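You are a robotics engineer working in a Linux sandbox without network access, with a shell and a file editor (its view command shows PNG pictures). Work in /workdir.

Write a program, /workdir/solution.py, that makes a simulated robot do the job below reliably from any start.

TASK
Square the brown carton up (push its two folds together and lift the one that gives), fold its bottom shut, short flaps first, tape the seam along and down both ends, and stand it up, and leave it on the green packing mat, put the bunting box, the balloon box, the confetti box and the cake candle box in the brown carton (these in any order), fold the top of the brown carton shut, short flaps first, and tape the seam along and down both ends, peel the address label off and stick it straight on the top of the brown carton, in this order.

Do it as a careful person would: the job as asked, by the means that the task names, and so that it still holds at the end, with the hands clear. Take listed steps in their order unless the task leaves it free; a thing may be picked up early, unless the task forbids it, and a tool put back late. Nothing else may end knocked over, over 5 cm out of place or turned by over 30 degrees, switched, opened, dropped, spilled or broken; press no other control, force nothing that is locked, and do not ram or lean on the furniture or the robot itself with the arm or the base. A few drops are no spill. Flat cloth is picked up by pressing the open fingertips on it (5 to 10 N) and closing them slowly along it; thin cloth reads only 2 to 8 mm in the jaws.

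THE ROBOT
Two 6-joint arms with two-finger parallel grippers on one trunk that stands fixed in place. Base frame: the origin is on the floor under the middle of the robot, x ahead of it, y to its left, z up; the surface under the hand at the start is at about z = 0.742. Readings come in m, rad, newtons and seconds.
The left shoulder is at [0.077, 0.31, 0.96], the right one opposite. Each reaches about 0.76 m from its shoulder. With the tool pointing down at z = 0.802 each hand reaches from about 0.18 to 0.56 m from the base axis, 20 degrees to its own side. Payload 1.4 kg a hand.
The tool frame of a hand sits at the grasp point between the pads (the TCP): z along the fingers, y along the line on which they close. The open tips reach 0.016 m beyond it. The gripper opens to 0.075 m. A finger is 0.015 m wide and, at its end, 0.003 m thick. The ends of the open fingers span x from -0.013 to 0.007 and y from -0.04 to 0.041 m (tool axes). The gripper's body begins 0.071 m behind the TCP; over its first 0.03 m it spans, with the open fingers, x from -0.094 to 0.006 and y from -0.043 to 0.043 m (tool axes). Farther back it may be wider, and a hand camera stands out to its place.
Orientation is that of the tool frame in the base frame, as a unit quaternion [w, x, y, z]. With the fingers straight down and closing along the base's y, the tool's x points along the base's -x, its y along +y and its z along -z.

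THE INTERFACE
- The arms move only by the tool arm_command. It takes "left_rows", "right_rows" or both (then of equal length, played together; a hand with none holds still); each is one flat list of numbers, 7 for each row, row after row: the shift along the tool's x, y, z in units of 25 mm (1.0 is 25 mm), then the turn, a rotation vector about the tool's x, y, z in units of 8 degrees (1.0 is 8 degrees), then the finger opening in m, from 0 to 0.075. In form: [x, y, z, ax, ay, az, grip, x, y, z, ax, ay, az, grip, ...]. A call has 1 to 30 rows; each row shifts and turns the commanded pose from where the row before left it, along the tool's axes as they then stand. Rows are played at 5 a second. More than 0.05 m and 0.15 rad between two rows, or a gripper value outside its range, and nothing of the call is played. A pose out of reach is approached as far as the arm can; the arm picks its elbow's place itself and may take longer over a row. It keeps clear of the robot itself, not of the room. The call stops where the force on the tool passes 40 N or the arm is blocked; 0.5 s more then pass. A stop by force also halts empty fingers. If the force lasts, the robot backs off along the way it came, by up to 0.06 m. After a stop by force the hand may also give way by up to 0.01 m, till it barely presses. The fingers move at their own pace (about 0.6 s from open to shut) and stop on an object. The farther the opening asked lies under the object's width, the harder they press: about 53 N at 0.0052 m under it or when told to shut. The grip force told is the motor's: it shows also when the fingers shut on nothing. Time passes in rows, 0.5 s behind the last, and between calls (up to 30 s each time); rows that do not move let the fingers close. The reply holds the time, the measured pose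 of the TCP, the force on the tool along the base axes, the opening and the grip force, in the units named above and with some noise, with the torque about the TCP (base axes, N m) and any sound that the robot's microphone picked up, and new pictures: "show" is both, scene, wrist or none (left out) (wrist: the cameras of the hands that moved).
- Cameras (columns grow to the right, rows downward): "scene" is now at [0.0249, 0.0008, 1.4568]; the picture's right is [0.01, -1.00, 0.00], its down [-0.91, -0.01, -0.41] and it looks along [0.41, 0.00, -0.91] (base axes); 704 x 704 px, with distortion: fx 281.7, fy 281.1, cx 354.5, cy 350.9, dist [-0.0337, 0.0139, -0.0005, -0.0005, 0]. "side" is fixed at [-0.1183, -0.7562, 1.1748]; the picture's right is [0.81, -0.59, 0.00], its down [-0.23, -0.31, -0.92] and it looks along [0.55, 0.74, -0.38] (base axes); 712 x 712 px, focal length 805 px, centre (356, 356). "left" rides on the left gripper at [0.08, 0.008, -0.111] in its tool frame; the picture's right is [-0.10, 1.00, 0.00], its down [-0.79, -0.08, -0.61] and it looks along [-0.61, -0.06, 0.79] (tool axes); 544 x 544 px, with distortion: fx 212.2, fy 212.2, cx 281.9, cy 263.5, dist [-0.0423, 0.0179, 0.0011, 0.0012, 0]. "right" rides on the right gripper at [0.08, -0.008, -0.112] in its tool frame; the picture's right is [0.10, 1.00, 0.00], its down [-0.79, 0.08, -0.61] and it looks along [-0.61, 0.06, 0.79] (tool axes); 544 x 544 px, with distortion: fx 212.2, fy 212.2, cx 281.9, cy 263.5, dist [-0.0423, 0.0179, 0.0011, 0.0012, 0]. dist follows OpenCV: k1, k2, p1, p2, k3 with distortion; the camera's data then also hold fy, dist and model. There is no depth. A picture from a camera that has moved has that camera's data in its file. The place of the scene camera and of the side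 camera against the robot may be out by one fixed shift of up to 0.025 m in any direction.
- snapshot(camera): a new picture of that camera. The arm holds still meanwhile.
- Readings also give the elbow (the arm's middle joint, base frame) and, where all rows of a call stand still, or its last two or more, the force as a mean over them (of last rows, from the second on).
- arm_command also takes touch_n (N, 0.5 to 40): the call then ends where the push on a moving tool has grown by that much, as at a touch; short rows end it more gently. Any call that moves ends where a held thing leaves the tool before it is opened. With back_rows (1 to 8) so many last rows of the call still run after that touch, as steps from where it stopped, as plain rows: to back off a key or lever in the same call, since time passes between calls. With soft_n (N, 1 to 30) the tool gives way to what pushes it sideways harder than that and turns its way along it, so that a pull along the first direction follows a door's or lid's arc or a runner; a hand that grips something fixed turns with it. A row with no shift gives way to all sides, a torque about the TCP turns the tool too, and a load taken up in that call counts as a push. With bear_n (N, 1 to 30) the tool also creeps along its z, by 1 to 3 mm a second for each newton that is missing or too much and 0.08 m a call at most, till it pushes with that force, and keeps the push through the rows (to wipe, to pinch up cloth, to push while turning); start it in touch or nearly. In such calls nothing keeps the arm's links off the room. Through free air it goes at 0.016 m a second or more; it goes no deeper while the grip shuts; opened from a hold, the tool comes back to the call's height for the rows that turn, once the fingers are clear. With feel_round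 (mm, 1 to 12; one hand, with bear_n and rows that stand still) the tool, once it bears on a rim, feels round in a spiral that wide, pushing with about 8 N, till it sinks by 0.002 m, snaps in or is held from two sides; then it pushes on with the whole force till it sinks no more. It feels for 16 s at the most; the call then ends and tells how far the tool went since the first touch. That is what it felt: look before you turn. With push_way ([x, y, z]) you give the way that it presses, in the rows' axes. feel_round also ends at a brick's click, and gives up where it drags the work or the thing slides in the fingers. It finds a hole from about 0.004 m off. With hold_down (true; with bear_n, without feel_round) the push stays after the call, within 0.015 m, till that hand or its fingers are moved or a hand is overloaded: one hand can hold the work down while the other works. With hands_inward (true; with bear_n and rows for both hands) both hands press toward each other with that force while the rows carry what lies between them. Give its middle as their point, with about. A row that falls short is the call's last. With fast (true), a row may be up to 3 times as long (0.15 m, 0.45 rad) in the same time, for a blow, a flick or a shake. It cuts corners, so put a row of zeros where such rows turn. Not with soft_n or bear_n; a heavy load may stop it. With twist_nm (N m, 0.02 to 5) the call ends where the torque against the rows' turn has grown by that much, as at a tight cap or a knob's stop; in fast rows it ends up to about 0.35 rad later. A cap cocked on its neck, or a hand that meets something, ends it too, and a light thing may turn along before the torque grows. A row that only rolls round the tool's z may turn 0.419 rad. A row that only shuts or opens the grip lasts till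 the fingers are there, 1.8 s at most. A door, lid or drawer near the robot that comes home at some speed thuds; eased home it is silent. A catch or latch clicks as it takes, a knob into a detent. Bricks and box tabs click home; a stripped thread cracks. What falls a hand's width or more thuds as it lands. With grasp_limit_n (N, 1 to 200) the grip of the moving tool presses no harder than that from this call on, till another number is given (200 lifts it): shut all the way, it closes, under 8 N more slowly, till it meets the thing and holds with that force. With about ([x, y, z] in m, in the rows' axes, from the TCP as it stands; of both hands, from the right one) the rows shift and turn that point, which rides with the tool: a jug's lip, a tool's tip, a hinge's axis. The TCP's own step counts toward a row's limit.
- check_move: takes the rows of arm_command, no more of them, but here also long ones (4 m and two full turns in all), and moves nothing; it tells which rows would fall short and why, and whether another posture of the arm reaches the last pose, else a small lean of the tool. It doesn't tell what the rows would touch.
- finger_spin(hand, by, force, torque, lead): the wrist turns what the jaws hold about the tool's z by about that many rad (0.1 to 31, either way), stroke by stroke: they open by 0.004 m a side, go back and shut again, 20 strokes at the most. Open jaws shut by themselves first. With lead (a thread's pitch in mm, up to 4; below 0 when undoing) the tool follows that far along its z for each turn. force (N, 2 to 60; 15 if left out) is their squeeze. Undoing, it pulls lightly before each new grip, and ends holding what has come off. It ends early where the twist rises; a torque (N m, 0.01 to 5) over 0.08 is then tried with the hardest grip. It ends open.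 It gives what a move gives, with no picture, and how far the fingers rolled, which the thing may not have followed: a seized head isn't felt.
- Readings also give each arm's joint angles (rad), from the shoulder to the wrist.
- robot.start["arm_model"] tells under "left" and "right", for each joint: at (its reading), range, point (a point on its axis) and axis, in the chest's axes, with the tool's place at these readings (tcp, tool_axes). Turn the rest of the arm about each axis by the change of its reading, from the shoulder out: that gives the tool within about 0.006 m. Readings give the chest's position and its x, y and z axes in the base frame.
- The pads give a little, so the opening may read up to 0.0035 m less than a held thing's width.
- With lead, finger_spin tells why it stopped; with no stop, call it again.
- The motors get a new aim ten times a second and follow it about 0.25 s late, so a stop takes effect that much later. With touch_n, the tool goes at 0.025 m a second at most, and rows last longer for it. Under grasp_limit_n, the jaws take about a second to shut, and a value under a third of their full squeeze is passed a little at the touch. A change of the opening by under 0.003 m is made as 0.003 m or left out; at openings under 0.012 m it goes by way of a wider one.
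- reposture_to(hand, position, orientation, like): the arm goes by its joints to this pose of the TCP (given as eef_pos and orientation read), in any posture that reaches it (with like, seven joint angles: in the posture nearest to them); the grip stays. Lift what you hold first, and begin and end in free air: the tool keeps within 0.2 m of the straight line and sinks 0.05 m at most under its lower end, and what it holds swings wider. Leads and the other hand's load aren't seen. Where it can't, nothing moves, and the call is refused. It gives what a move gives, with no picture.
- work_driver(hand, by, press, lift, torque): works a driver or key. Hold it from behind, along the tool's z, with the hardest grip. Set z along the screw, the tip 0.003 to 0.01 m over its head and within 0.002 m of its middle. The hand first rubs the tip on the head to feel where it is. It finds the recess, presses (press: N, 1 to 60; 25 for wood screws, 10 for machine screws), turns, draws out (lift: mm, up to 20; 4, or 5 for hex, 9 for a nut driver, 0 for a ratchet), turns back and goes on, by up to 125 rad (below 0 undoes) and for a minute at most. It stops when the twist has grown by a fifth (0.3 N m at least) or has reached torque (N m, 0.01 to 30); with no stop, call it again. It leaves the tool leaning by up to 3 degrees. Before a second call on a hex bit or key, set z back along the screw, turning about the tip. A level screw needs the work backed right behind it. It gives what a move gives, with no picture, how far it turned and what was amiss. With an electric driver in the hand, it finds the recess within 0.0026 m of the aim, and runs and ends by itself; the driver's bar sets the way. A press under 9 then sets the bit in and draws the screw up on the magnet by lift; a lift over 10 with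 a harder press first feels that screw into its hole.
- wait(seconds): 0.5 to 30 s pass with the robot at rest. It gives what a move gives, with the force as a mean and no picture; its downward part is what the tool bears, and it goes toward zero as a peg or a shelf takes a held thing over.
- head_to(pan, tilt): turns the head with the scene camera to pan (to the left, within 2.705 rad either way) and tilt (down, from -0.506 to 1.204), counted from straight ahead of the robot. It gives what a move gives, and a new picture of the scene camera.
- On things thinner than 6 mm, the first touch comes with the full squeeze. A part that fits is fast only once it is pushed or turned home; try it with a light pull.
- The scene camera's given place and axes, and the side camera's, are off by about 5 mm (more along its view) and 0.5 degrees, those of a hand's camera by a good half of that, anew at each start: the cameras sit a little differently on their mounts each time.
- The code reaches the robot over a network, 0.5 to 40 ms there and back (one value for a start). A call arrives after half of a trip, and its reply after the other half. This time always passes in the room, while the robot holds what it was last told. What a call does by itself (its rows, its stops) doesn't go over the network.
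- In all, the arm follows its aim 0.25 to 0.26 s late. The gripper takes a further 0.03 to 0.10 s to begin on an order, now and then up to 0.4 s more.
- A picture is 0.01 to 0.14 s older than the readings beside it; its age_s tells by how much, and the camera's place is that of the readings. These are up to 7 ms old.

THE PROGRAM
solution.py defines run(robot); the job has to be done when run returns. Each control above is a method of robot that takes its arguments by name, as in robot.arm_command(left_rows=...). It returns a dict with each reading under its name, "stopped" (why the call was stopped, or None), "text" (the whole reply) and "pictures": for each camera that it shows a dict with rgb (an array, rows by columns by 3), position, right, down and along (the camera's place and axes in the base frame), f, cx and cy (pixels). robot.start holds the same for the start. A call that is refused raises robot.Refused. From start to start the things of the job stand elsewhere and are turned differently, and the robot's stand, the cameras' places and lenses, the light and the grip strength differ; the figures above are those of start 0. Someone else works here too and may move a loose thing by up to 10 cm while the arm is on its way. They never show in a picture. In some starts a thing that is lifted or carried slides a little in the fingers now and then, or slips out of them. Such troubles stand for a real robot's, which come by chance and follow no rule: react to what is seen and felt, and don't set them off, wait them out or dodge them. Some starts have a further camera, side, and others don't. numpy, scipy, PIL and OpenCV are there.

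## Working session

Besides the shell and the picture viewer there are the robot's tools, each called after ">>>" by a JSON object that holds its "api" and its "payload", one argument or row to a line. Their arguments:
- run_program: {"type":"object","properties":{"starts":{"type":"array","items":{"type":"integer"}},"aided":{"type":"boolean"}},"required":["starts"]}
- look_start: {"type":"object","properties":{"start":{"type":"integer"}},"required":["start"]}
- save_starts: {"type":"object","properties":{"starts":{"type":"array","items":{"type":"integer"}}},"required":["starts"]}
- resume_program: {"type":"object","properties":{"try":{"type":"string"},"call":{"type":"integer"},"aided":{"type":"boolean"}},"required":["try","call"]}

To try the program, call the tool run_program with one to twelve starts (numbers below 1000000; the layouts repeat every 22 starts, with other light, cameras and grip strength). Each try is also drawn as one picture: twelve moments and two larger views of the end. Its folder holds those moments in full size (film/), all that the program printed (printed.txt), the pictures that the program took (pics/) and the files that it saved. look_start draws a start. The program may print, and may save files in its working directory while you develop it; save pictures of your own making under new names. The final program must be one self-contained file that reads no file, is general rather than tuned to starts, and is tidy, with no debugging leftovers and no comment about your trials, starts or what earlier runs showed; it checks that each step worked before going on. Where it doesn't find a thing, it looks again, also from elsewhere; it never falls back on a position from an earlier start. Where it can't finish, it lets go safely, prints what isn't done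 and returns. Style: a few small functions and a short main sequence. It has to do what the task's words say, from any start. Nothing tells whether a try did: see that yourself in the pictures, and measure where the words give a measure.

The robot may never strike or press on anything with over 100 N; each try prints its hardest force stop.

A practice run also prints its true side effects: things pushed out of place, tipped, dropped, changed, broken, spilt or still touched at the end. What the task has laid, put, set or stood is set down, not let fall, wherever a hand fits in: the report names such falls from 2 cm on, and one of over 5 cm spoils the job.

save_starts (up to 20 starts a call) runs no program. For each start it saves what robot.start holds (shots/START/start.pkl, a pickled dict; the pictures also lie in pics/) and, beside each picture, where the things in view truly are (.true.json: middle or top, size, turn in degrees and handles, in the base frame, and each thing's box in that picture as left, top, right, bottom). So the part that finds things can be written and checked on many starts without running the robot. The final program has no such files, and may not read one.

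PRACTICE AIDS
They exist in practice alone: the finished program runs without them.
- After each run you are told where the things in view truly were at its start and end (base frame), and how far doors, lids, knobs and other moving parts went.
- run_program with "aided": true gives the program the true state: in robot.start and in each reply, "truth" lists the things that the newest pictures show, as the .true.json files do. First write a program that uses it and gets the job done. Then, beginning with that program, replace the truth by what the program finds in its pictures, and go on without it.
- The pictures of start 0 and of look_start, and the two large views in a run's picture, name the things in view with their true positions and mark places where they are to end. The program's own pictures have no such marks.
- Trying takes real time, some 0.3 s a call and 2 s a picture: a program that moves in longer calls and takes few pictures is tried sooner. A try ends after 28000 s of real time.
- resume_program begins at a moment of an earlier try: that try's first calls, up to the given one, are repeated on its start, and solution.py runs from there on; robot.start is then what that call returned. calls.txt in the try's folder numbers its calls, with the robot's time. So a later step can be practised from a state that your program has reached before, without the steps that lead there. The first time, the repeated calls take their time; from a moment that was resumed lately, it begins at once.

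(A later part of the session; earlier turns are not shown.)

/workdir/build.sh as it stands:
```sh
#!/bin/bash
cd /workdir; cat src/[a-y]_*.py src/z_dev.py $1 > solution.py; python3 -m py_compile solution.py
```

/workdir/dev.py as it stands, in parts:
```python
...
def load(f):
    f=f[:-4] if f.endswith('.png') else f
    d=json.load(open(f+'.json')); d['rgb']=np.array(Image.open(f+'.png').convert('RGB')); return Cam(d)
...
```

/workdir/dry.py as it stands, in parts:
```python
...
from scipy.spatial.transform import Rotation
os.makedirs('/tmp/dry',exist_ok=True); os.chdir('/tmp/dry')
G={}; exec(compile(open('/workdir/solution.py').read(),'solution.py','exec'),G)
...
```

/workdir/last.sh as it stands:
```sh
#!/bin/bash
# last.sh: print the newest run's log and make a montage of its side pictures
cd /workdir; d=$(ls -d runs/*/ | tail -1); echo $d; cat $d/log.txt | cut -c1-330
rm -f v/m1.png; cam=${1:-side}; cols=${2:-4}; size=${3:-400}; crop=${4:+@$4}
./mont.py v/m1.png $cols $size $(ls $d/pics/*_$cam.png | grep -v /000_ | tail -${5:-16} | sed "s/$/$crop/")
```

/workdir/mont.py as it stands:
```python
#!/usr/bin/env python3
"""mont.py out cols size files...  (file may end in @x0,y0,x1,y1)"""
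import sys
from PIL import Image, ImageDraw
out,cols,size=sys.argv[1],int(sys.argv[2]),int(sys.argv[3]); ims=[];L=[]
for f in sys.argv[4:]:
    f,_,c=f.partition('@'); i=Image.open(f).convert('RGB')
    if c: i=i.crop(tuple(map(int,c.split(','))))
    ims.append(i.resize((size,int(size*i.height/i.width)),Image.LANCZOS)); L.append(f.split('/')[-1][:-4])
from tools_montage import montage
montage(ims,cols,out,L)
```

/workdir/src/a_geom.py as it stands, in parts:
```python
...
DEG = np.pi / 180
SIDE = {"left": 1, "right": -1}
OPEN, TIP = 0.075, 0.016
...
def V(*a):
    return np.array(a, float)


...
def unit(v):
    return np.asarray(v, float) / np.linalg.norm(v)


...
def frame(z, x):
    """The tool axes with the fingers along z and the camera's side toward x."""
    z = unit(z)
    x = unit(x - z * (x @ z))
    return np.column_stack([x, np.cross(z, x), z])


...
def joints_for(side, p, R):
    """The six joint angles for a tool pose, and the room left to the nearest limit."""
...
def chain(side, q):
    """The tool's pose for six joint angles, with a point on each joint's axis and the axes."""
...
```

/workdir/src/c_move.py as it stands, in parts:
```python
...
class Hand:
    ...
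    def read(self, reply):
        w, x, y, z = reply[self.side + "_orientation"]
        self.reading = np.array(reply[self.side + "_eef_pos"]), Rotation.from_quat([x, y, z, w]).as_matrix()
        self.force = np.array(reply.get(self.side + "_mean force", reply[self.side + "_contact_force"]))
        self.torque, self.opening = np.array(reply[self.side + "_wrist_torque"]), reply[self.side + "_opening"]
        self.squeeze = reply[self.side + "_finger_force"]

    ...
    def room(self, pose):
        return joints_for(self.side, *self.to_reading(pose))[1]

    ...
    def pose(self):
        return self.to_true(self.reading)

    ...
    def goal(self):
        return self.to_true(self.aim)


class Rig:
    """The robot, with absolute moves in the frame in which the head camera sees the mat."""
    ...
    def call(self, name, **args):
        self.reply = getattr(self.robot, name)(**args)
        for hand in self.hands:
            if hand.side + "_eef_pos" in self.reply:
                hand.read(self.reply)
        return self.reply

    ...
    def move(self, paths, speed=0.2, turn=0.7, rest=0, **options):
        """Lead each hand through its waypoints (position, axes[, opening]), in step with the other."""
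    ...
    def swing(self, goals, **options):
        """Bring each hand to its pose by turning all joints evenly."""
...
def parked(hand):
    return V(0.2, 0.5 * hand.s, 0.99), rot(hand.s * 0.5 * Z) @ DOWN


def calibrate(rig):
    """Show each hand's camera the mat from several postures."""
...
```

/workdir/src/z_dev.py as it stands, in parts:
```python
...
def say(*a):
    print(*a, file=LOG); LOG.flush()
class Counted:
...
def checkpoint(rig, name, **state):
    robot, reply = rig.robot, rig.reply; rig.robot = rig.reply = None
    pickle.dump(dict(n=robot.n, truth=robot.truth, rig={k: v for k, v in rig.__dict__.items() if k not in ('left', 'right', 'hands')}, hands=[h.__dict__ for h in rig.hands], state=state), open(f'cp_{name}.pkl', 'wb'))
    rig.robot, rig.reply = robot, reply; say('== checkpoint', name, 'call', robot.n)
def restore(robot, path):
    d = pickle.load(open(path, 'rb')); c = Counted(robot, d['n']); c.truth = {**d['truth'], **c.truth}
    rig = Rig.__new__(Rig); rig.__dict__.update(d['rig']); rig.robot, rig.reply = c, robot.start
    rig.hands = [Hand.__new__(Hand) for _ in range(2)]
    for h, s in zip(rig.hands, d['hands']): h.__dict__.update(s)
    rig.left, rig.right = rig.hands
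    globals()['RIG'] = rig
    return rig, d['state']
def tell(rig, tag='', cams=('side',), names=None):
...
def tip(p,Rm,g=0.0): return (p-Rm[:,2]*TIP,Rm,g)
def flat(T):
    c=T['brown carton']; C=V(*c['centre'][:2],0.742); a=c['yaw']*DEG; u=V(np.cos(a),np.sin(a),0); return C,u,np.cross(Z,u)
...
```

>>> {"api": "resume_program", "payload": {
  "try": "008_start7",
  "call": 32,
  "aided": true
}}

```text
start 7: the program ran to its end; ended at 66 s after 21 calls; force stops 0; side effects: none; picture: runs/017_start7/film.png
truly, at the start (base frame, m): brown carton middle [0.454, 0.11, 0.744], turned -88.0 degrees; green packing mat top [0.435, 0.05, 0.742], turned -90.0 degrees; bunting box middle [0.458, 0.515, 0.755], turned 44.0 degrees; brown carton inside top [0.41, 0.109, 0.82], turned -88.0 degrees; balloon box middle [0.323, -0.36, 0.758], turned -169.0 degrees; confetti box middle [0.325, -0.263, 0.757], turned -109.0 degrees; cake candle box middle [0.379, 0.318, 0.751], turned 25.0 degrees; address label middle [0.562, 0.345, 0.816], turned -98.0 degrees; brown carton back bottom flap middle [0.37, -0.042, 0.753], turned to 0.0 degrees (shut 90.0, open 0.0); brown carton left bottom flap middle [0.369, 0.138, 0.75], turned to 0.0 degrees (shut 90.0, open 0.0); brown carton right bottom flap middle [0.374, -0.072, 0.746], turned to -0.0 degrees (shut 90.0, open 0.0); brown carton front bottom flap middle [0.366, 0.107, 0.744], turned to 0.0 degrees (shut 90.0, open 0.0); brown carton left wall middle [0.454, 0.14, 0.75], turned to 2.0 degrees (shut 90.0, open 0.0); brown carton back wall middle [0.459, -0.04, 0.753], turned to 178.0 degrees (shut 90.0, open 0.0); brown carton left top flap middle [0.539, 0.142, 0.75], turned to 0.0 degrees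 (shut 90.0, open 0.0); label feeder middle [0.588, 0.341, 0.777], turned -98.0 degrees
truly, at the end (base frame, m): brown carton middle [0.436, 0.073, 0.744], turned -90.0 degrees; green packing mat top [0.435, 0.05, 0.742], turned -90.0 degrees; bunting box middle [0.458, 0.515, 0.755], turned 44.0 degrees; brown carton inside top [0.391, 0.073, 0.82], turned -90.0 degrees; balloon box middle [0.323, -0.36, 0.758], turned -169.0 degrees; confetti box middle [0.325, -0.263, 0.757], turned -109.0 degrees; cake candle box middle [0.379, 0.318, 0.751], turned 25.0 degrees; address label middle [0.562, 0.345, 0.816], turned -98.0 degrees; brown carton front top flap middle [0.525, 0.073, 0.744], turned to 0.0 degrees (shut 90.0, open 0.0); brown carton left top flap middle [0.521, 0.103, 0.751], turned to -0.9 degrees (shut 90.0, open 0.0); brown carton left wall middle [0.436, 0.103, 0.75], turned to 2.0 degrees (shut 90.0, open 0.0); brown carton right wall middle [0.435, -0.107, 0.746], turned to 2.0 degrees (shut 90.0, open 0.0); brown carton right top flap middle [0.52, -0.107, 0.746], turned to -0.0 degrees (shut 90.0, open 0.0); brown carton back wall middle [0.435, -0.077, 0.753], turned to 178.0 degrees (shut 90.0, open 0.0); brown carton back top flap middle [0.524, -0.077, 0.753], turned to 0.4 degrees (shut 90.0, open 0.0); red tape gun middle [0.564, -0.331, 0.769], turned 14.0 degrees
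truly, parts that move: brown carton back bottom flap turns from 90 (shut) to 0 (open) degrees: 0 at the start, 0 to 0 on the way, 0 at the end; brown carton left bottom flap turns from 90 (shut) to 0 (open) degrees: 0 at the start, 0 to 0 on the way, 0 at the end; brown carton right bottom flap turns from 90 (shut) to 0 (open) degrees: -0 at the start, -0 to -0 on the way, -0 at the end; brown carton front bottom flap turns from 90 (shut) to 0 (open) degrees: 0 at the start, 0 to 0 on the way, 0 at the end; brown carton left wall turns from 90 (shut) to 0 (open) degrees: 2 at the start, 2 to 2.1 on the way, 2 at the end; brown carton back wall turns from 90 (shut) to 0 (open) degrees: 178 at the start, 177.9 to 178 on the way, 178 at the end; brown carton left top flap turns from 90 (shut) to 0 (open) degrees: 0 at the start, -0.9 to 0 on the way, -0.9 at the end; brown carton front top flap turns from 90 (shut) to 0 (open) degrees: 0 at the start, 0 to 1.3 on the way, 0 at the end
```

```bash
cd /workdir && ./last.sh side 3 400 230,230,530,450 6
```

```text
runs/017_start7/
y [ 0.    -0.988 -0.156]
[37] pinned L [0.502 0.063 0.768] [-1.  1.  4.] R [ 0.463 -0.209  0.758] [0. 0. 1.] 
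       back T=0, back wall=178, brown carton [0.435, 0.072, 0.744] y-90.0 t0, front B=0, front T=0, left B=0, left T=0, left wall=2, right B=-0
[40] under L [0.502 0.063 0.768] [-1.  1.  5.] R [ 0.464 -0.191  0.755] [ 1. -3.  1.] 
       back T=0, back wall=178, brown carton [0.435, 0.072, 0.744] y-90.0 t0, front B=0, front T=0, left B=0, left T=0, left wall=2, right B=-0
[42] lift 0.010 L [0.502 0.063 0.768] [-2.  1.  6.] R [ 0.464 -0.191  0.757] [ 2. -2. -4.] 
       back B=0, back T=0, back wall=178, brown carton [0.435, 0.072, 0.744] y-90.0 t0, front B=0, front T=0, left B=0, left T=0, left wall=2
[44] lift 0.015 L [0.502 0.063 0.768] [-2.  1.  8.] R [ 0.464 -0.192  0.76 ] [ 0. -2. -5.] 
       back T=0, back wall=178, brown carton [0.435, 0.072, 0.745] y-90.0 t1, front B=0, front T=1, left B=0, left T=-0, left wall=2, right B=-0
[46] lift 0.020 L [0.502 0.063 0.768] [-2.  2.  7.] R [ 0.464 -0.193  0.765] [ 0. -2. -5.] 
       back T=0, back wall=178, brown carton [0.435, 0.072, 0.746] y-90.0 t1, front B=0, front T=1, left B=0, left T=-1, left wall=2, right B=-0
[48] lift 0.030 L [0.502 0.064 0.768] [-0.  1.  3.] R [ 0.464 -0.185  0.782] [-0. -0. -0.] 
       back T=0, back wall=178, brown carton [0.436, 0.073, 0.744] y-90.0 t0, front B=0, front T=0, left B=0, left T=-1, left wall=2, right B=-0
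[51] released L [0.502 0.064 0.768] [-1.  1.  4.] R [ 0.464 -0.223  0.784] [-1.  0.  0.] 
       back T=0, back wall=178, brown carton [0.436, 0.073, 0.744] y-90.0 t0, front B=0, front T=0, left B=0, left T=-1, left wall=2
[53] unpinned L [0.503 0.064 0.82 ] [ 0.  0. -1.] R [ 0.464 -0.223  0.784] [-0.  0.  0.] 
       back T=0, back wall=178, brown carton [0.436, 0.073, 0.744] y-90.0 t0, front T=0, left B=0, left T=-1, left wall=2, right B=-0
```

```bash
cd /workdir && cat >> src/a_geom.py <<'EOF'


# ---------------------------------------------------------------- the room that an arm takes

FINGER = np.array([(0, 0.002, 0.013, 0.004), (-0.004, 0.003, 0, 0.007), (0, 0.005, -0.02, 0.007), (-0.025, 0.005, -0.02, 0.007),
                   (-0.002, 0.008, -0.04, 0.009), (-0.045, 0.008, -0.04, 0.009), (-0.002, 0.015, -0.057, 0.009),
                   (-0.045, 0.015, -0.057, 0.009), (-0.087, 0.015, -0.057, 0.009)])
PALM = np.array([(x, y, -0.074, 0.013) for x in (-0.005, -0.045, -0.085) for y in (-0.031, 0, 0.031)]
                + [(-0.044, 0, z, 0.031) for z in (-0.1, -0.13, -0.165)]
                + [(0.015, 0, -0.122, 0.008), (0.045, 0, -0.122, 0.008), (0.087, 0, -0.12, 0.019)])


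def balls(side, pose, opening=0.0):
    """Balls (x, y, z, radius) that fill the hand and the arm; the first two are the fingertips."""
    p, R = pose
    fingers = np.stack([(FINGER + [0, opening / 2, 0, 0]) * [1, s, 1, 1] for s in (1, -1)], 1).reshape(-1, 4)
    hand = np.vstack([fingers, PALM])
    _, _, P, A = chain(side, joints_for(side, p, R)[0])
    arm = [(*(P[4] + A[4] * 0.06), 0.04), (*(P[4] + (P[3] - P[4]) * 0.6), 0.036), (*P[3], 0.04), (*P[2], 0.05)]
    bend = P[2] + np.cross(unit(P[3] - P[2]), A[2]) * 0.06
    arm += [(*(bend + (P[3] - bend) * t), 0.036) for t in (0.1, 0.3, 0.5, 0.7, 0.85)]
    return np.vstack([np.column_stack([p + hand[:, :3] @ R.T, hand[:, 3]]), arm])


class Block:
    """A box in the room: its middle, its axes and its half sizes."""

    def __init__(self, p, R, half):
        self.p, self.R, self.half = np.asarray(p, float), R, np.asarray(half, float)

    def clearance(self, balls):
        d = abs((balls[:, :3] - self.p) @ self.R) - self.half
        return (np.linalg.norm(np.maximum(d, 0), axis=1) + np.minimum(d.max(1), 0) - balls[:, 3]).min()


PLINTH = Block(V(0.04, 0, 0.816), np.eye(3), V(0.12, 0.45, 0.05))
TABLE = Block(V(0.6, 0, 0.64), np.eye(3), V(0.5, 1, 0.1))
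EOF
cat > t1.py <<'EOF'
exec(open('/workdir/src/a_geom.py').read())
np.set_printoptions(precision=3,suppress=True,linewidth=150)
d=unit(V(1,-0.7,0)); pit=42*DEG; R=frame(d*np.cos(pit)-Z*np.sin(pit),-np.cross(Z,d))
print('refused pose',PLINTH.clearance(balls('left',(V(0.281,0.016,0.804),R))))
for side,s in SIDE.items():
  for yaw in (0,30,45,60,75):
    for pit in (18,25,35,45):
      o=[]
      for cs in (1,-1):
        d=V(np.cos(yaw*DEG),-s*np.sin(yaw*DEG),0); R=frame(d*np.cos(pit*DEG)-Z*np.sin(pit*DEG),cs*np.cross(Z,d))
        up=R[:,1]*np.sign(R[2,1]); p=V(0.305,0.0,0.747)-R[:,2]*TIP+up*0.039
        b=balls(side,(p,R),0.075); o.append((joints_for(side,p,R)[1],PLINTH.clearance(b),TABLE.clearance(b[4:])))
      if side=='left': print(yaw,pit,np.array(o).ravel())
EOF
python3 t1.py
```

```text
refused pose -0.0007043272369368601
0 18 [ 0.358 -0.046  0.008 -0.269 -0.046  0.008]
0 25 [ 0.475 -0.034  0.012 -0.355 -0.034  0.012]
0 35 [ 0.65  -0.006  0.018 -0.405 -0.006  0.018]
0 45 [ 0.825  0.027  0.023 -0.411  0.027  0.023]
30 18 [ 0.033 -0.047  0.008 -0.303 -0.041  0.008]
30 25 [ 0.328 -0.036  0.012  0.016 -0.016  0.012]
30 35 [ 0.566 -0.009  0.018  0.265  0.005  0.018]
30 45 [0.686 0.02  0.023 0.241 0.023 0.023]
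45 18 [-0.224 -0.047  0.008 -0.329 -0.029  0.008]
45 25 [ 0.082 -0.023  0.012 -0.015 -0.011  0.012]
45 35 [ 0.444 -0.001  0.018  0.388  0.002  0.018]
45 45 [0.572 0.025 0.023 0.501 0.016 0.023]
60 18 [-0.341 -0.043  0.008 -0.175 -0.008  0.008]
60 25 [-0.026 -0.02   0.012  0.128 -0.003  0.012]
60 35 [0.378 0.013 0.018 0.467 0.006 0.018]
60 45 [0.443 0.029 0.023 0.594 0.017 0.023]
75 18 [-0.266 -0.029  0.008  0.109  0.012  0.008]
75 25 [ 0.054 -0.006  0.012  0.402  0.014  0.012]
75 35 [0.205 0.028 0.018 0.602 0.019 0.018]
75 45 [0.176 0.035 0.023 0.718 0.024 0.023]
```

```bash
cd /workdir && cat >> src/z_dev.py <<'EOF'
def lean(yaw,pitch,cam):
    "fingers point along yaw, pitch below level; cam: camera side: 0 = below/back, +90 = left of heading"
    d=V(np.cos(yaw*DEG),np.sin(yaw*DEG),0); z=d*np.cos(pitch*DEG)-Z*np.sin(pitch*DEG); l=np.cross(Z,d)
    return frame(z,np.cross(l,z)*np.cos(cam*DEG)+l*np.sin(cam*DEG))
def chk(h,pose,tag=''):
    b=balls(h.side,pose[:2],pose[2] if len(pose)>2 else 0); say('   chk',tag,h.side,'room %.2f plinth %.3f table %.3f'%(h.room(pose[:2]),PLINTH.clearance(b),TABLE.clearance(b[4:])))
EOF
cat > e4.py <<'EOF'
def experiment(robot):
    rig,_=restore(robot,'/workdir/runs/008_start7/cp_drag.pkl'); L,R=rig.hands; T=rig.robot.truth
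    C,u,v=flat(T)
    RL=lean(-30,70,0); RR=lean(10,45,-90)
    hold=C+0.02*u; crease=C+0.16*u-0.0505*v+0.009*Z
    arc=lambda a,r: crease+r*(-v*np.cos(a*DEG)+Z*np.sin(a*DEG))
    e=crease-0.076*v-0.008*Z
    chk(L,tip(hold,RL)); chk(R,tip(e-0.01*v,RR))
    rig.swing({L:tip(hold+0.06*Z,RL),R:tip(e-0.01*v+0.06*Z,RR)})
    rig.move({L:[tip(hold+0.007*Z,RL)],R:[tip(e-0.01*v+0.003*Z,RR)]},speed=0.08,rest=1); tell(rig,'hold')
    rig.move({R:[tip(e+0.006*v+0.003*Z,RR)]},speed=0.03,rest=2); tell(rig,'under'); rig.call('snapshot',camera='right')
    for a in (5,12,25,45,70):
        rig.move({R:[tip(arc(a,0.066),RR)]},speed=0.03,rest=2); tell(rig,'arc %d'%a)
    rig.call('snapshot',camera='right')
    rig.move({R:[tip(arc(70,0.066)-0.06*v,RR)],L:[tip(hold+0.1*Z,RL)]},speed=0.08,rest=2); tell(rig,'free')
    checkpoint(rig,'flap')
EOF
./build.sh e4.py; ./dry.py
```

```text
   chk  left room 0.96 plinth 0.145 table 0.029
   chk  right room 0.49 plinth -0.024 table 0.018
== checkpoint flap call 51
```

```bash
cd /workdir && cat > t1.py <<'EOF'
import os; os.chdir('/tmp/dry')
exec(open('/workdir/solution.py').read())
for side in SIDE:
  for yaw in (-30,-15,0,15,30,45):
    o=[]
    for pit in (42,50,58):
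      for cs in (90,-90):
        R=lean(yaw*-SIDE[side],pit,cs); p=V(0.303,-0.088 if side=='right' else -0.01,0.747)-R[:,2]*TIP
        b=balls(side,(p,R),0.0); o.append('%5.2f/%3.0f'%(joints_for(side,p,R)[1],1000*PLINTH.clearance(b)))
    print(side,yaw,' '.join(o))
EOF
python3 t1.py
```

```text
left -30  0.60/ -7 -0.75/-26  0.67/  5 -0.85/ -3  0.72/ 18 -0.94/ 20
left -15  0.70/ -6 -0.99/-28  0.84/ 15 -0.93/ -4  0.98/ 32 -0.87/ 21
left 0  0.75/-22 -0.54/-22  0.89/  2 -0.53/  2  1.02/ 27 -0.51/ 27
left 15  0.80/-28 -0.13/ -6  0.87/ -4 -0.15/ 15  0.96/ 21 -0.15/ 32
left 30  0.61/-26  0.20/ -7  0.69/ -3  0.18/  5  0.80/ 20  0.17/ 18
left 45  0.47/-14  0.41/ -9  0.57/  5  0.48/  1  0.68/ 18  0.48/ 12
right -30 -0.91/-26  0.70/ -7 -1.02/ -3  0.84/  5 -1.05/ 20  0.98/ 18
right -15 -0.79/-28  0.71/ -6 -0.73/ -4  0.85/ 15 -0.67/ 21  0.87/ 32
right 0 -0.32/-22  0.59/-22 -0.31/  2  0.64/  2 -0.28/ 27  0.70/ 27
right 15  0.09/ -6  0.39/-28  0.08/ 15  0.45/ -4  0.08/ 32  0.54/ 21
right 30  0.12/ -7  0.23/-26  0.19/  5  0.31/ -3  0.31/ 18  0.42/ 20
right 45  0.18/ -9  0.14/-14  0.26/  1  0.22/  5  0.37/ 12  0.33/ 18
```

```bash
cd /workdir && sed -i 's/RR=lean(10,45,-90)/RR=lean(-15,49,-90)/' e4.py; ./build.sh e4.py; ./dry.py
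```

```text
   chk  left room 0.96 plinth 0.145 table 0.029
   chk  right room 0.80 plinth 0.007 table 0.020
== checkpoint flap call 51
```

>>> {"api": "resume_program", "payload": {
  "try": "008_start7",
  "call": 32,
  "aided": true
}}

```text
start 7: the program ran to its end; ended at 65 s after 19 calls; force stops 0; side effects: none; picture: runs/018_start7/film.png
truly, at the start (base frame, m): brown carton middle [0.454, 0.11, 0.744], turned -88.0 degrees; green packing mat top [0.435, 0.05, 0.742], turned -90.0 degrees; bunting box middle [0.458, 0.515, 0.755], turned 44.0 degrees; brown carton inside top [0.41, 0.109, 0.82], turned -88.0 degrees; balloon box middle [0.323, -0.36, 0.758], turned -169.0 degrees; confetti box middle [0.325, -0.263, 0.757], turned -109.0 degrees; cake candle box middle [0.379, 0.318, 0.751], turned 25.0 degrees; address label middle [0.562, 0.345, 0.816], turned -98.0 degrees; brown carton back bottom flap middle [0.37, -0.042, 0.753], turned to 0.0 degrees (shut 90.0, open 0.0); brown carton left bottom flap middle [0.369, 0.138, 0.75], turned to 0.0 degrees (shut 90.0, open 0.0); brown carton right bottom flap middle [0.374, -0.072, 0.746], turned to -0.0 degrees (shut 90.0, open 0.0); brown carton front bottom flap middle [0.366, 0.107, 0.744], turned to 0.0 degrees (shut 90.0, open 0.0); brown carton left wall middle [0.454, 0.14, 0.75], turned to 2.0 degrees (shut 90.0, open 0.0); brown carton back wall middle [0.459, -0.04, 0.753], turned to 178.0 degrees (shut 90.0, open 0.0); brown carton left top flap middle [0.539, 0.142, 0.75], turned to 0.0 degrees (shut 90.0, open 0.0); label feeder middle [0.588, 0.341, 0.777], turned -98.0 degrees
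truly, at the end (base frame, m): brown carton middle [0.438, 0.071, 0.744], turned -88.0 degrees; green packing mat top [0.435, 0.05, 0.742], turned -90.0 degrees; bunting box middle [0.458, 0.515, 0.755], turned 44.0 degrees; brown carton inside top [0.394, 0.07, 0.82], turned -88.0 degrees; balloon box middle [0.323, -0.36, 0.758], turned -169.0 degrees; confetti box middle [0.325, -0.263, 0.757], turned -109.0 degrees; cake candle box middle [0.379, 0.318, 0.751], turned 25.0 degrees; address label middle [0.562, 0.345, 0.816], turned -98.0 degrees; brown carton back bottom flap middle [0.354, -0.082, 0.753], turned to -0.7 degrees (shut 90.0, open 0.0); brown carton right bottom flap middle [0.359, -0.112, 0.746], turned to -0.1 degrees (shut 90.0, open 0.0); brown carton left wall middle [0.437, 0.101, 0.75], turned to 2.0 degrees (shut 90.0, open 0.0); brown carton left bottom flap middle [0.352, 0.098, 0.75], turned to 0.0 degrees (shut 90.0, open 0.0); brown carton front bottom flap middle [0.349, 0.068, 0.744], turned to 0.0 degrees (shut 90.0, open 0.0); brown carton left top flap middle [0.522, 0.104, 0.75], turned to 0.0 degrees (shut 90.0, open 0.0); brown carton front top flap middle [0.527, 0.074, 0.744], turned to 0.0 degrees (shut 90.0, open 0.0); brown carton back wall middle [0.443, -0.079, 0.753], turned to 178.0 degrees (shut 90.0, open 0.0)
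truly, parts that move: brown carton back bottom flap turns from 90 (shut) to 0 (open) degrees: 0 at the start, -3.7 to 0.5 on the way, -0.7 at the end; brown carton left bottom flap turns from 90 (shut) to 0 (open) degrees: 0 at the start, 0 to 0 on the way, 0 at the end; brown carton right bottom flap turns from 90 (shut) to 0 (open) degrees: -0 at the start, -0.1 to -0 on the way, -0.1 at the end; brown carton front bottom flap turns from 90 (shut) to 0 (open) degrees: 0 at the start, 0 to 0 on the way, 0 at the end; brown carton left wall turns from 90 (shut) to 0 (open) degrees: 2 at the start, 2 to 2 on the way, 2 at the end; brown carton back wall turns from 90 (shut) to 0 (open) degrees: 178 at the start, 178 to 178 on the way, 178 at the end; brown carton left top flap turns from 90 (shut) to 0 (open) degrees: 0 at the start, 0 to 0 on the way, 0 at the end; brown carton front top flap turns from 90 (shut) to 0 (open) degrees: 0 at the start, 0 to 0 on the way, 0 at the end
```

```bash
cd /workdir && ./last.sh side 4 350 280,230,560,450 8
```

```text
runs/018_start7/
   chk  left room 0.96 plinth 0.145 table 0.029
   chk  right room 0.80 plinth 0.007 table 0.020
[35] hold L [0.429 0.055 0.77 ] [-2.  2.  8.] R [ 0.287 -0.086  0.759] [ 0. -0. -0.] 
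       back B=0, back T=0, back wall=178, brown carton [0.435, 0.072, 0.744] y-90.0 t0, front B=0, front T=0, left B=0, left T=0, left wall=2
[37] under L [0.43  0.055 0.77 ] [-1.  1.  7.] R [ 0.3   -0.087  0.759] [-5. -1.  2.] 
       back B=0, back T=0, back wall=178, brown carton [0.435, 0.072, 0.744] y-90.0 t0, front B=0, front T=0, left B=0, left T=0, left wall=2
[40] arc 5 L [0.431 0.054 0.77 ] [-1.  1.  6.] R [ 0.304 -0.089  0.765] [-2. -1. -2.] 
       back B=-4, back wall=178, brown carton [0.437, 0.072, 0.744] y-89.0 t0, front B=0, front T=0, left B=0, left T=0, left wall=2, right B=-0
[42] arc 12 L [0.432 0.053 0.77 ] [-1.  1.  5.] R [ 0.307 -0.086  0.774] [-0.  0. -1.] 
       back B=-1, back wall=178, brown carton [0.438, 0.071, 0.744] y-88.0 t0, front B=0, front T=0, left B=0, left T=0, left wall=2, right B=-0
[44] arc 25 L [0.432 0.053 0.77 ] [-1.  1.  7.] R [ 0.313 -0.084  0.789] [-0.  0. -1.] 
       back B=-1, back wall=178, brown carton [0.438, 0.071, 0.744] y-88.0 t0, front B=0, front T=0, left B=0, left T=0, left wall=2, right B=-0
[46] arc 45 L [0.433 0.053 0.77 ] [-1.  1.  7.] R [ 0.328 -0.086  0.809] [-0.  0. -1.] 
       back B=-1, back wall=178, brown carton [0.438, 0.071, 0.744] y-88.0 t0, front B=0, front T=0, left B=0, left T=0, left wall=2, right B=-0
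[48] arc 70 L [0.433 0.053 0.77 ] [-1.  1.  7.] R [ 0.352 -0.086  0.825] [-0.  0. -1.] 
       back B=-1, back wall=178, brown carton [0.438, 0.071, 0.744] y-88.0 t0, front B=0, front T=0, left B=0, left T=0, left wall=2, right B=-0
[51] free L [0.431 0.055 0.856] [ 0. -0. -1.] R [ 0.293 -0.083  0.824] [ 0.  1. -1.] 
       back B=-1, back wall=178, brown carton [0.438, 0.071, 0.744] y-88.0 t0, front B=0, front T=0, left B=0, left T=0, left wall=2, right B=-0
== checkpoint flap call 51
```

View /workdir/v/m1.png

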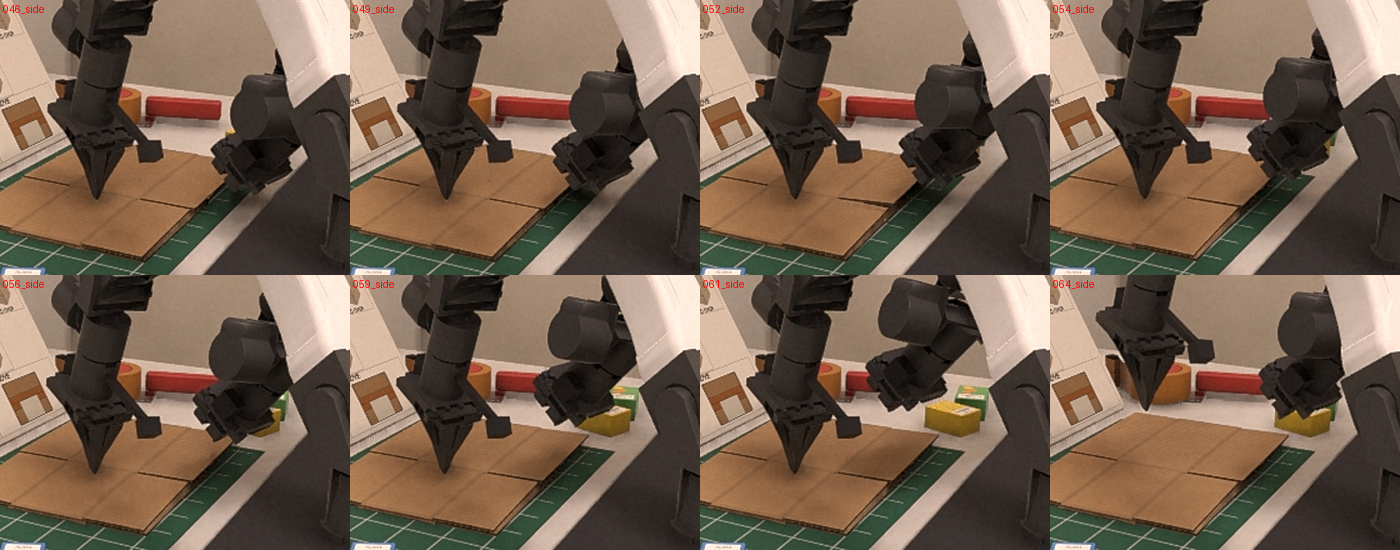

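```bash
cd /workdir && cat > lay.py <<'EOF'
import json,numpy as np,sys
from PIL import Image,ImageDraw
def truth0(i):
    T={}
    for c in ['scene','right','left','side']:
        for t in json.load(open(f'/workdir/shots/{i}/pics/000_{c}.true.json'))['things']: T[t['name']]=t
    return T
if __name__=='__main__':
    W,H=330,200; S=260; im=Image.new('RGB',(W*5,H*5),'white'); d=ImageDraw.Draw(im)
    for i in range(22):
        T=truth0(i); ox,oy=(i%5)*W+W/2,(i//5)*H+H+0.12*S
        px=lambda p:(ox-p[1]*S,oy-p[0]*S)
        def rect(c,a,sx,sy,col,off=0,fill=None):
            u=np.array([np.cos(np.radians(a)),np.sin(np.radians(a))]); v=np.array([-u[1],u[0]]); c=np.array(c[:2])+off*u
            d.polygon([px(c+u*sx/2*a+v*sy/2*b) for a,b in((1,1),(1,-1),(-1,-1),(-1,1))],outline=col,fill=fill)
        m=T['green packing mat']['top']; rect(m,0,.32,.44,'green'); d.line([px((0.16,-.45)),px((0.16,.45))],fill='black'); d.line([px((m[0]-0.2,-.6)),px((m[0]-.2,.6))],fill='grey')
        c=T['brown carton']; rect(c['centre'],c['yaw'],.36,.253,'brown',0.075); rect(c['centre'],c['yaw'],.15,.1,'brown',-0.03)
        for n,col in(('bunting box','magenta'),('balloon box','lime'),('confetti box','gold'),('cake candle box','blue'),('label feeder','black'),('address label','grey')):
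            if n in T: t=T[n]; rect(t['centre'],t['yaw'],t['size'][0],t['size'][1],col,fill=col if 'box' in n else None)
        if 'red tape gun' in T: t=T['red tape gun']; rect(t['centre'],t['yaw'],t['size'][0],t['size'][1],'red')
        d.text((ox-W/2+4,oy-H-0.12*S+4),'%d m=(%.3f,%.2f) yaw %d'%(i,m[0],m[1],c['yaw']),fill='black')
    im.save('v/lay.png')
EOF
python3 lay.py
```

```text
(no output)
```

View /workdir/v/lay.png

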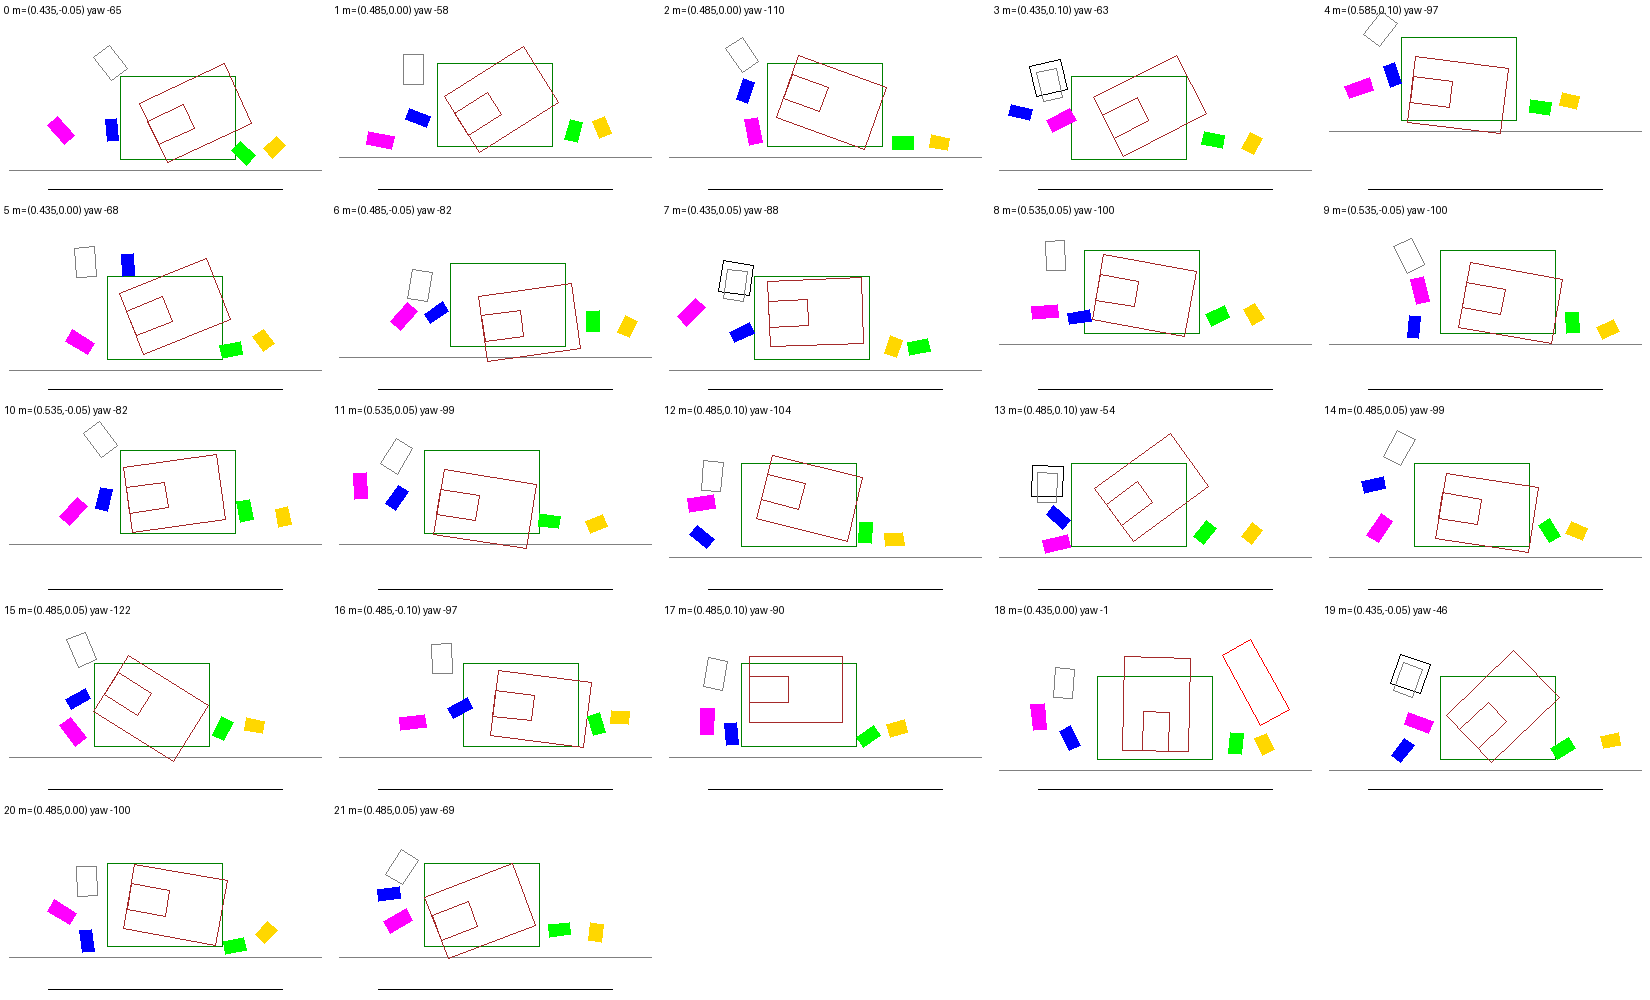

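```bash
cd /workdir && cat >> src/z_dev.py <<'EOF'
def fresh(robot):
    rig=Rig(Counted(robot)); globals()['RIG']=rig; return rig
def low(p,Rm,g=0.075):
    "pose that puts the lower finger's tip at p"
    up=Rm[:,1]*np.sign(Rm[2,1]); return (p-Rm[:,2]*TIP+up*(g/2+0.0015),Rm,g)
EOF
cat > e5.py <<'EOF'
def experiment(robot):
    rig=fresh(robot); L,R=rig.hands; T=rig.robot.truth
    if DRY: T.update(__import__('lay').truth0(18))
    rig.mat=V(*T['green packing mat']['top'])
    rig.swing({h:parked(h) for h in rig.hands})
    if not DRY: calibrate(rig)
    checkpoint(rig,'cal')
    C,u,v=flat(T); say(C,u,v)
    RL=lean(-70,24,-90); RR=lean(60,60,0)
    e=C+0.07*u+0.1265*v+0.0065*Z; far=C+0.075*u-0.1305*v+0.002*Z
    chk(L,low(e,RL)); chk(R,tip(far,RR))
    rig.swing({L:low(e+0.02*v+0.1*Z,RL),R:tip(far-0.02*v+0.08*Z,RR)})
    rig.move({L:[low(e+0.02*v,RL)],R:[tip(far-0.02*v,RR)]},speed=0.08,rest=1)
    rig.move({R:[tip(far,RR)]},speed=0.03,rest=1); tell(rig,'before',('side','left'))
    for k in (0.005,0.015,0.03,0.045,0.06):
        rig.move({L:[low(e-k*v,RL)]},speed=0.02,rest=2); tell(rig,'in %.3f'%k,('side','left'))
    checkpoint(rig,'in',e=e,RL=RL)
    rig.move({L:[low(e+0.02*v,RL)]},speed=0.04,rest=2); tell(rig,'out',('side','left'))
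EOF
sed -i 's|^os.makedirs|sys.path.insert(0,"/workdir"); os.makedirs|' dry.py; ./build.sh e5.py; ./dry.py 18
```

```text
== checkpoint cal call 1
   chk  left room 0.54 plinth 0.187 table 0.013
   chk  right room 1.13 plinth 0.235 table 0.028
== checkpoint in call 21
```

>>> {"api": "run_program", "payload": {
  "starts": [18],
  "aided": true
}}

```text
start 18: the program ran to its end; ended at 66 s after 50 calls; force stops 0; side effects: none; picture: runs/019_start18/film.png
truly, at the start (base frame, m): brown carton middle [0.413, -0.004, 0.744], turned -1.0 degrees; green packing mat top [0.435, 0.0, 0.742], turned -90.0 degrees; bunting box middle [0.44, 0.447, 0.755], turned 96.0 degrees; brown carton inside top [0.413, -0.049, 0.82], turned -1.0 degrees; balloon box middle [0.337, -0.312, 0.758], turned 85.0 degrees; confetti box middle [0.334, -0.422, 0.757], turned -65.0 degrees; cake candle box middle [0.357, 0.327, 0.751], turned 117.0 degrees; address label middle [0.569, 0.35, 0.816], turned -94.0 degrees; brown carton left bottom flap middle [0.382, -0.088, 0.75], turned to 0.0 degrees (shut 90.0, open 0.0); brown carton front bottom flap middle [0.412, -0.093, 0.744], turned to 0.0 degrees (shut 90.0, open 0.0); brown carton left wall middle [0.383, -0.004, 0.75], turned to 2.0 degrees (shut 90.0, open 0.0); brown carton left top flap middle [0.384, 0.081, 0.75], turned to 0.0 degrees (shut 90.0, open 0.0); brown carton front top flap middle [0.415, 0.085, 0.744], turned to 0.0 degrees (shut 90.0, open 0.0); brown carton back bottom flap middle [0.562, -0.095, 0.753], turned to 0.0 degrees (shut 90.0, open 0.0); brown carton back wall middle [0.563, -0.006, 0.753], turned to 178.0 degrees (shut 90.0, open 0.0); red tape gun middle [0.573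, -0.387, 0.769], turned 29.0 degrees
truly, at the end (base frame, m): brown carton middle [0.412, -0.023, 0.744], turned 1.0 degrees; green packing mat top [0.435, 0.0, 0.742], turned -90.0 degrees; bunting box middle [0.44, 0.447, 0.755], turned 96.0 degrees; brown carton inside top [0.413, -0.068, 0.821], turned 1.0 degrees; balloon box middle [0.337, -0.312, 0.758], turned 85.0 degrees; confetti box middle [0.334, -0.422, 0.757], turned -65.0 degrees; cake candle box middle [0.357, 0.327, 0.751], turned 117.0 degrees; address label middle [0.569, 0.35, 0.816], turned -94.0 degrees; brown carton front bottom flap middle [0.413, -0.112, 0.744], turned to 0.4 degrees (shut 90.0, open 0.0); brown carton back bottom flap middle [0.563, -0.11, 0.753], turned to 0.1 degrees (shut 90.0, open 0.0); brown carton back top flap middle [0.561, 0.068, 0.754], turned to -1.3 degrees (shut 90.0, open 0.0); brown carton left bottom flap middle [0.383, -0.108, 0.75], turned to -0.0 degrees (shut 90.0, open 0.0); brown carton front top flap middle [0.411, 0.066, 0.744], turned to -0.7 degrees (shut 90.0, open 0.0); brown carton right bottom flap middle [0.593, -0.106, 0.746], turned to 0.3 degrees (shut 90.0, open 0.0); brown carton left top flap middle [0.381, 0.062, 0.751], turned to 0.0 degrees (shut 90.0, open 0.0); brown carton right top flap middle [0.591, 0.064, 0.747], turned to -0.0 degrees (shut 90.0, open 0.0)
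truly, parts that move: brown carton left bottom flap turns from 90 (shut) to 0 (open) degrees: 0 at the start, 0 to 0 on the way, -0 at the end; brown carton front bottom flap turns from 90 (shut) to 0 (open) degrees: 0 at the start, 0 to 0.4 on the way, 0.4 at the end; brown carton left wall turns from 90 (shut) to 0 (open) degrees: 2 at the start, 2 to 2 on the way, 2 at the end; brown carton left top flap turns from 90 (shut) to 0 (open) degrees: 0 at the start, 0 to 0 on the way, 0 at the end; brown carton front top flap turns from 90 (shut) to 0 (open) degrees: 0 at the start, -2.7 to 0 on the way, -0.7 at the end; brown carton back bottom flap turns from 90 (shut) to 0 (open) degrees: 0 at the start, 0 to 0.1 on the way, 0.1 at the end; brown carton back wall turns from 90 (shut) to 0 (open) degrees: 178 at the start, 177.7 to 178 on the way, 178 at the end; brown carton back top flap turns from 90 (shut) to 0 (open) degrees: 0 at the start, -7.4 to 0 on the way, -1.3 at the end
```

```bash
cd /workdir && ./last.sh left 4 350 100,100,460,400 8
```

```text
runs/019_start18/
== checkpoint cal call 27
[ 0.413 -0.004  0.742] [ 1.    -0.017  0.   ] [ 0.017  1.    -0.   ]
   chk  left room 0.57 plinth 0.187 table 0.013
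   chk  right room 1.06 plinth 0.235 table 0.028
[32] before L [0.487 0.142 0.79 ] [-0. -0.  1.] R [ 0.481 -0.159  0.759] [ -5. -10.  16.] 
       back B=0, back T=0, back wall=178, brown carton [0.413, -0.004, 0.744] y-1.0 t0, front B=0, front T=0, left B=0, left T=0, left wall=2, right T=-0
[35] in 0.005 L [0.486 0.118 0.791] [-1.  1.  1.] R [ 0.481 -0.159  0.759] [-5. -9. 16.] 
       back B=0, back T=0, back wall=178, brown carton [0.413, -0.009, 0.744] y0.0 t0, front B=0, front T=0, left B=0, left T=0, right T=-0
[38] in 0.015 L [0.486 0.108 0.791] [ 0.  1. -0.] R [ 0.481 -0.159  0.759] [-5. -9. 16.] 
       back B=0, back T=0, back wall=178, brown carton [0.413, -0.02, 0.744] y0.0 t0, front B=0, front T=0, left B=0, left T=0, right T=-0
[41] in 0.030 L [0.486 0.092 0.789] [ 0.  1. -0.] R [ 0.481 -0.159  0.759] [-5. -9. 16.] 
       back B=0, back T=-1, back wall=178, brown carton [0.413, -0.025, 0.744] y0.0 t0, front B=0, front T=-0, left B=0, left T=0, right T=-0
[44] in 0.045 L [0.485 0.078 0.789] [-1.  2.  0.] R [ 0.481 -0.159  0.759] [-5. -9. 16.] 
       back B=0, back T=-4, back wall=178, brown carton [0.413, -0.026, 0.745] y1.0 t1, front B=0, front T=-2, left B=0, left T=0, right T=-0
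[47] in 0.060 L [0.486 0.063 0.789] [-1.  4.  1.] R [ 0.481 -0.159  0.759] [-5. -9. 16.] 
       back B=0, back T=-7, back wall=178, brown carton [0.413, -0.026, 0.745] y1.0 t1, front B=0, front T=-3, left B=-0, left T=0, right T=-0
== checkpoint in call 47
[50] out L [0.485 0.141 0.789] [-0.  0. -1.] R [ 0.481 -0.159  0.759] [-5. -9. 16.] 
       back B=0, back T=-1, back wall=178, brown carton [0.412, -0.023, 0.744] y1.0 t0, front B=0, front T=-1, left B=-0, left T=0, right T=-0
```

View /workdir/v/m1.png

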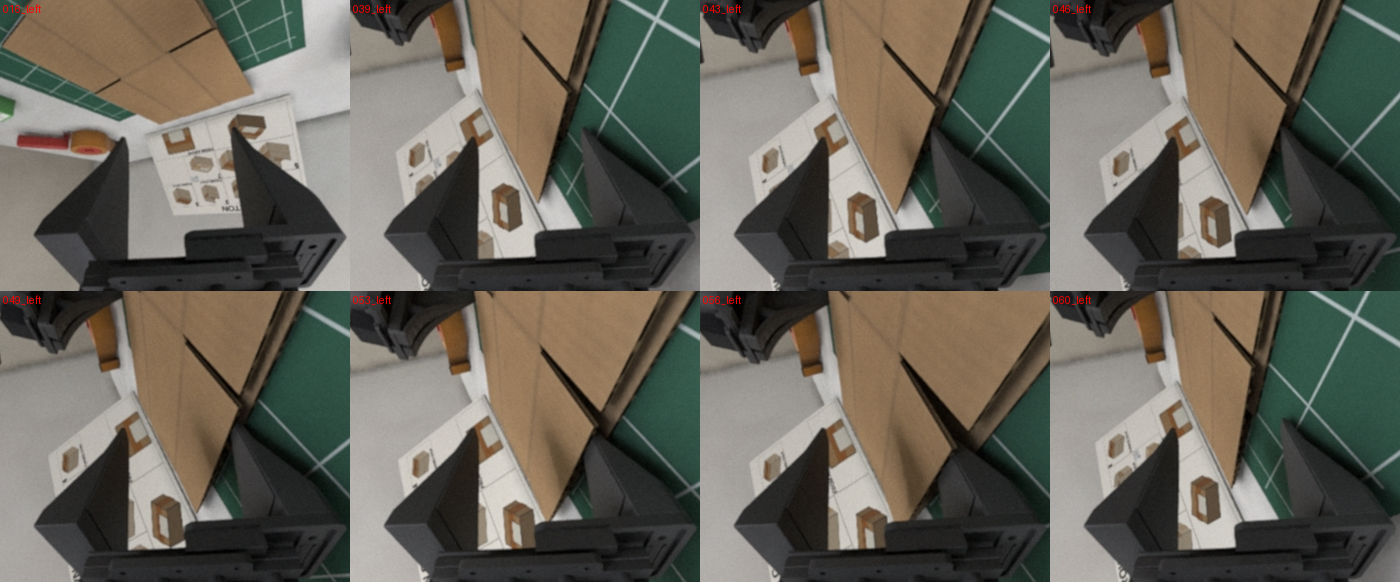

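```bash
cd /workdir && cat > e6.py <<'EOF'
def experiment(robot):
    rig,st=restore(robot,'/workdir/runs/019_start18/cp_in.pkl'); L,R=rig.hands; T=rig.robot.truth
    C,u,v=flat(T); RL=lean(-75,32,-90); RR=lean(50,70,0)
    e=C+0.075*u+0.1265*v+0.0065*Z; far=C+0.075*u-0.1335*v+0.004*Z
    rig.move({L:[low(e+0.02*v,st['RL']),low(e+0.02*v+0.01*Z,RL,0)],R:[(R.goal[0]+0.03*Z,R.goal[1]),tip(far-0.01*v+0.02*Z,RR)]},speed=0.05,rest=2)
    rig.move({L:[low(e+0.01*v,RL,0)],R:[tip(far-0.01*v,RR),tip(far,RR)]},speed=0.03,rest=1); tell(rig,'before',('side','left'))
    for k in (0.015,0.035,0.055):
        rig.move({L:[low(e-k*v,RL,0)]},speed=0.02,rest=2); tell(rig,'in %.3f'%k,('side','left'))
    checkpoint(rig,'in',e=e,RL=RL)
    for g in (0.015,0.03,0.045,0.06,0.075):
        rig.move({L:[low(e-k*v,RL,g)]},speed=0.02,rest=3); tell(rig,'open %.3f'%g,('side','left')); say(L.opening,L.squeeze)
    checkpoint(rig,'open',e=e,RL=RL)
    rig.move({L:[low(e-k*v,RL,0),low(e+0.02*v,RL,0)]},speed=0.04,rest=2); tell(rig,'out',('side','left'))
EOF
./build.sh e6.py; ./dry.py 18
```

```text
== checkpoint in call 60
0.015 0.0
0.03 0.0
0.045 0.0
0.06 0.0
0.075 0.0
== checkpoint open call 75
```

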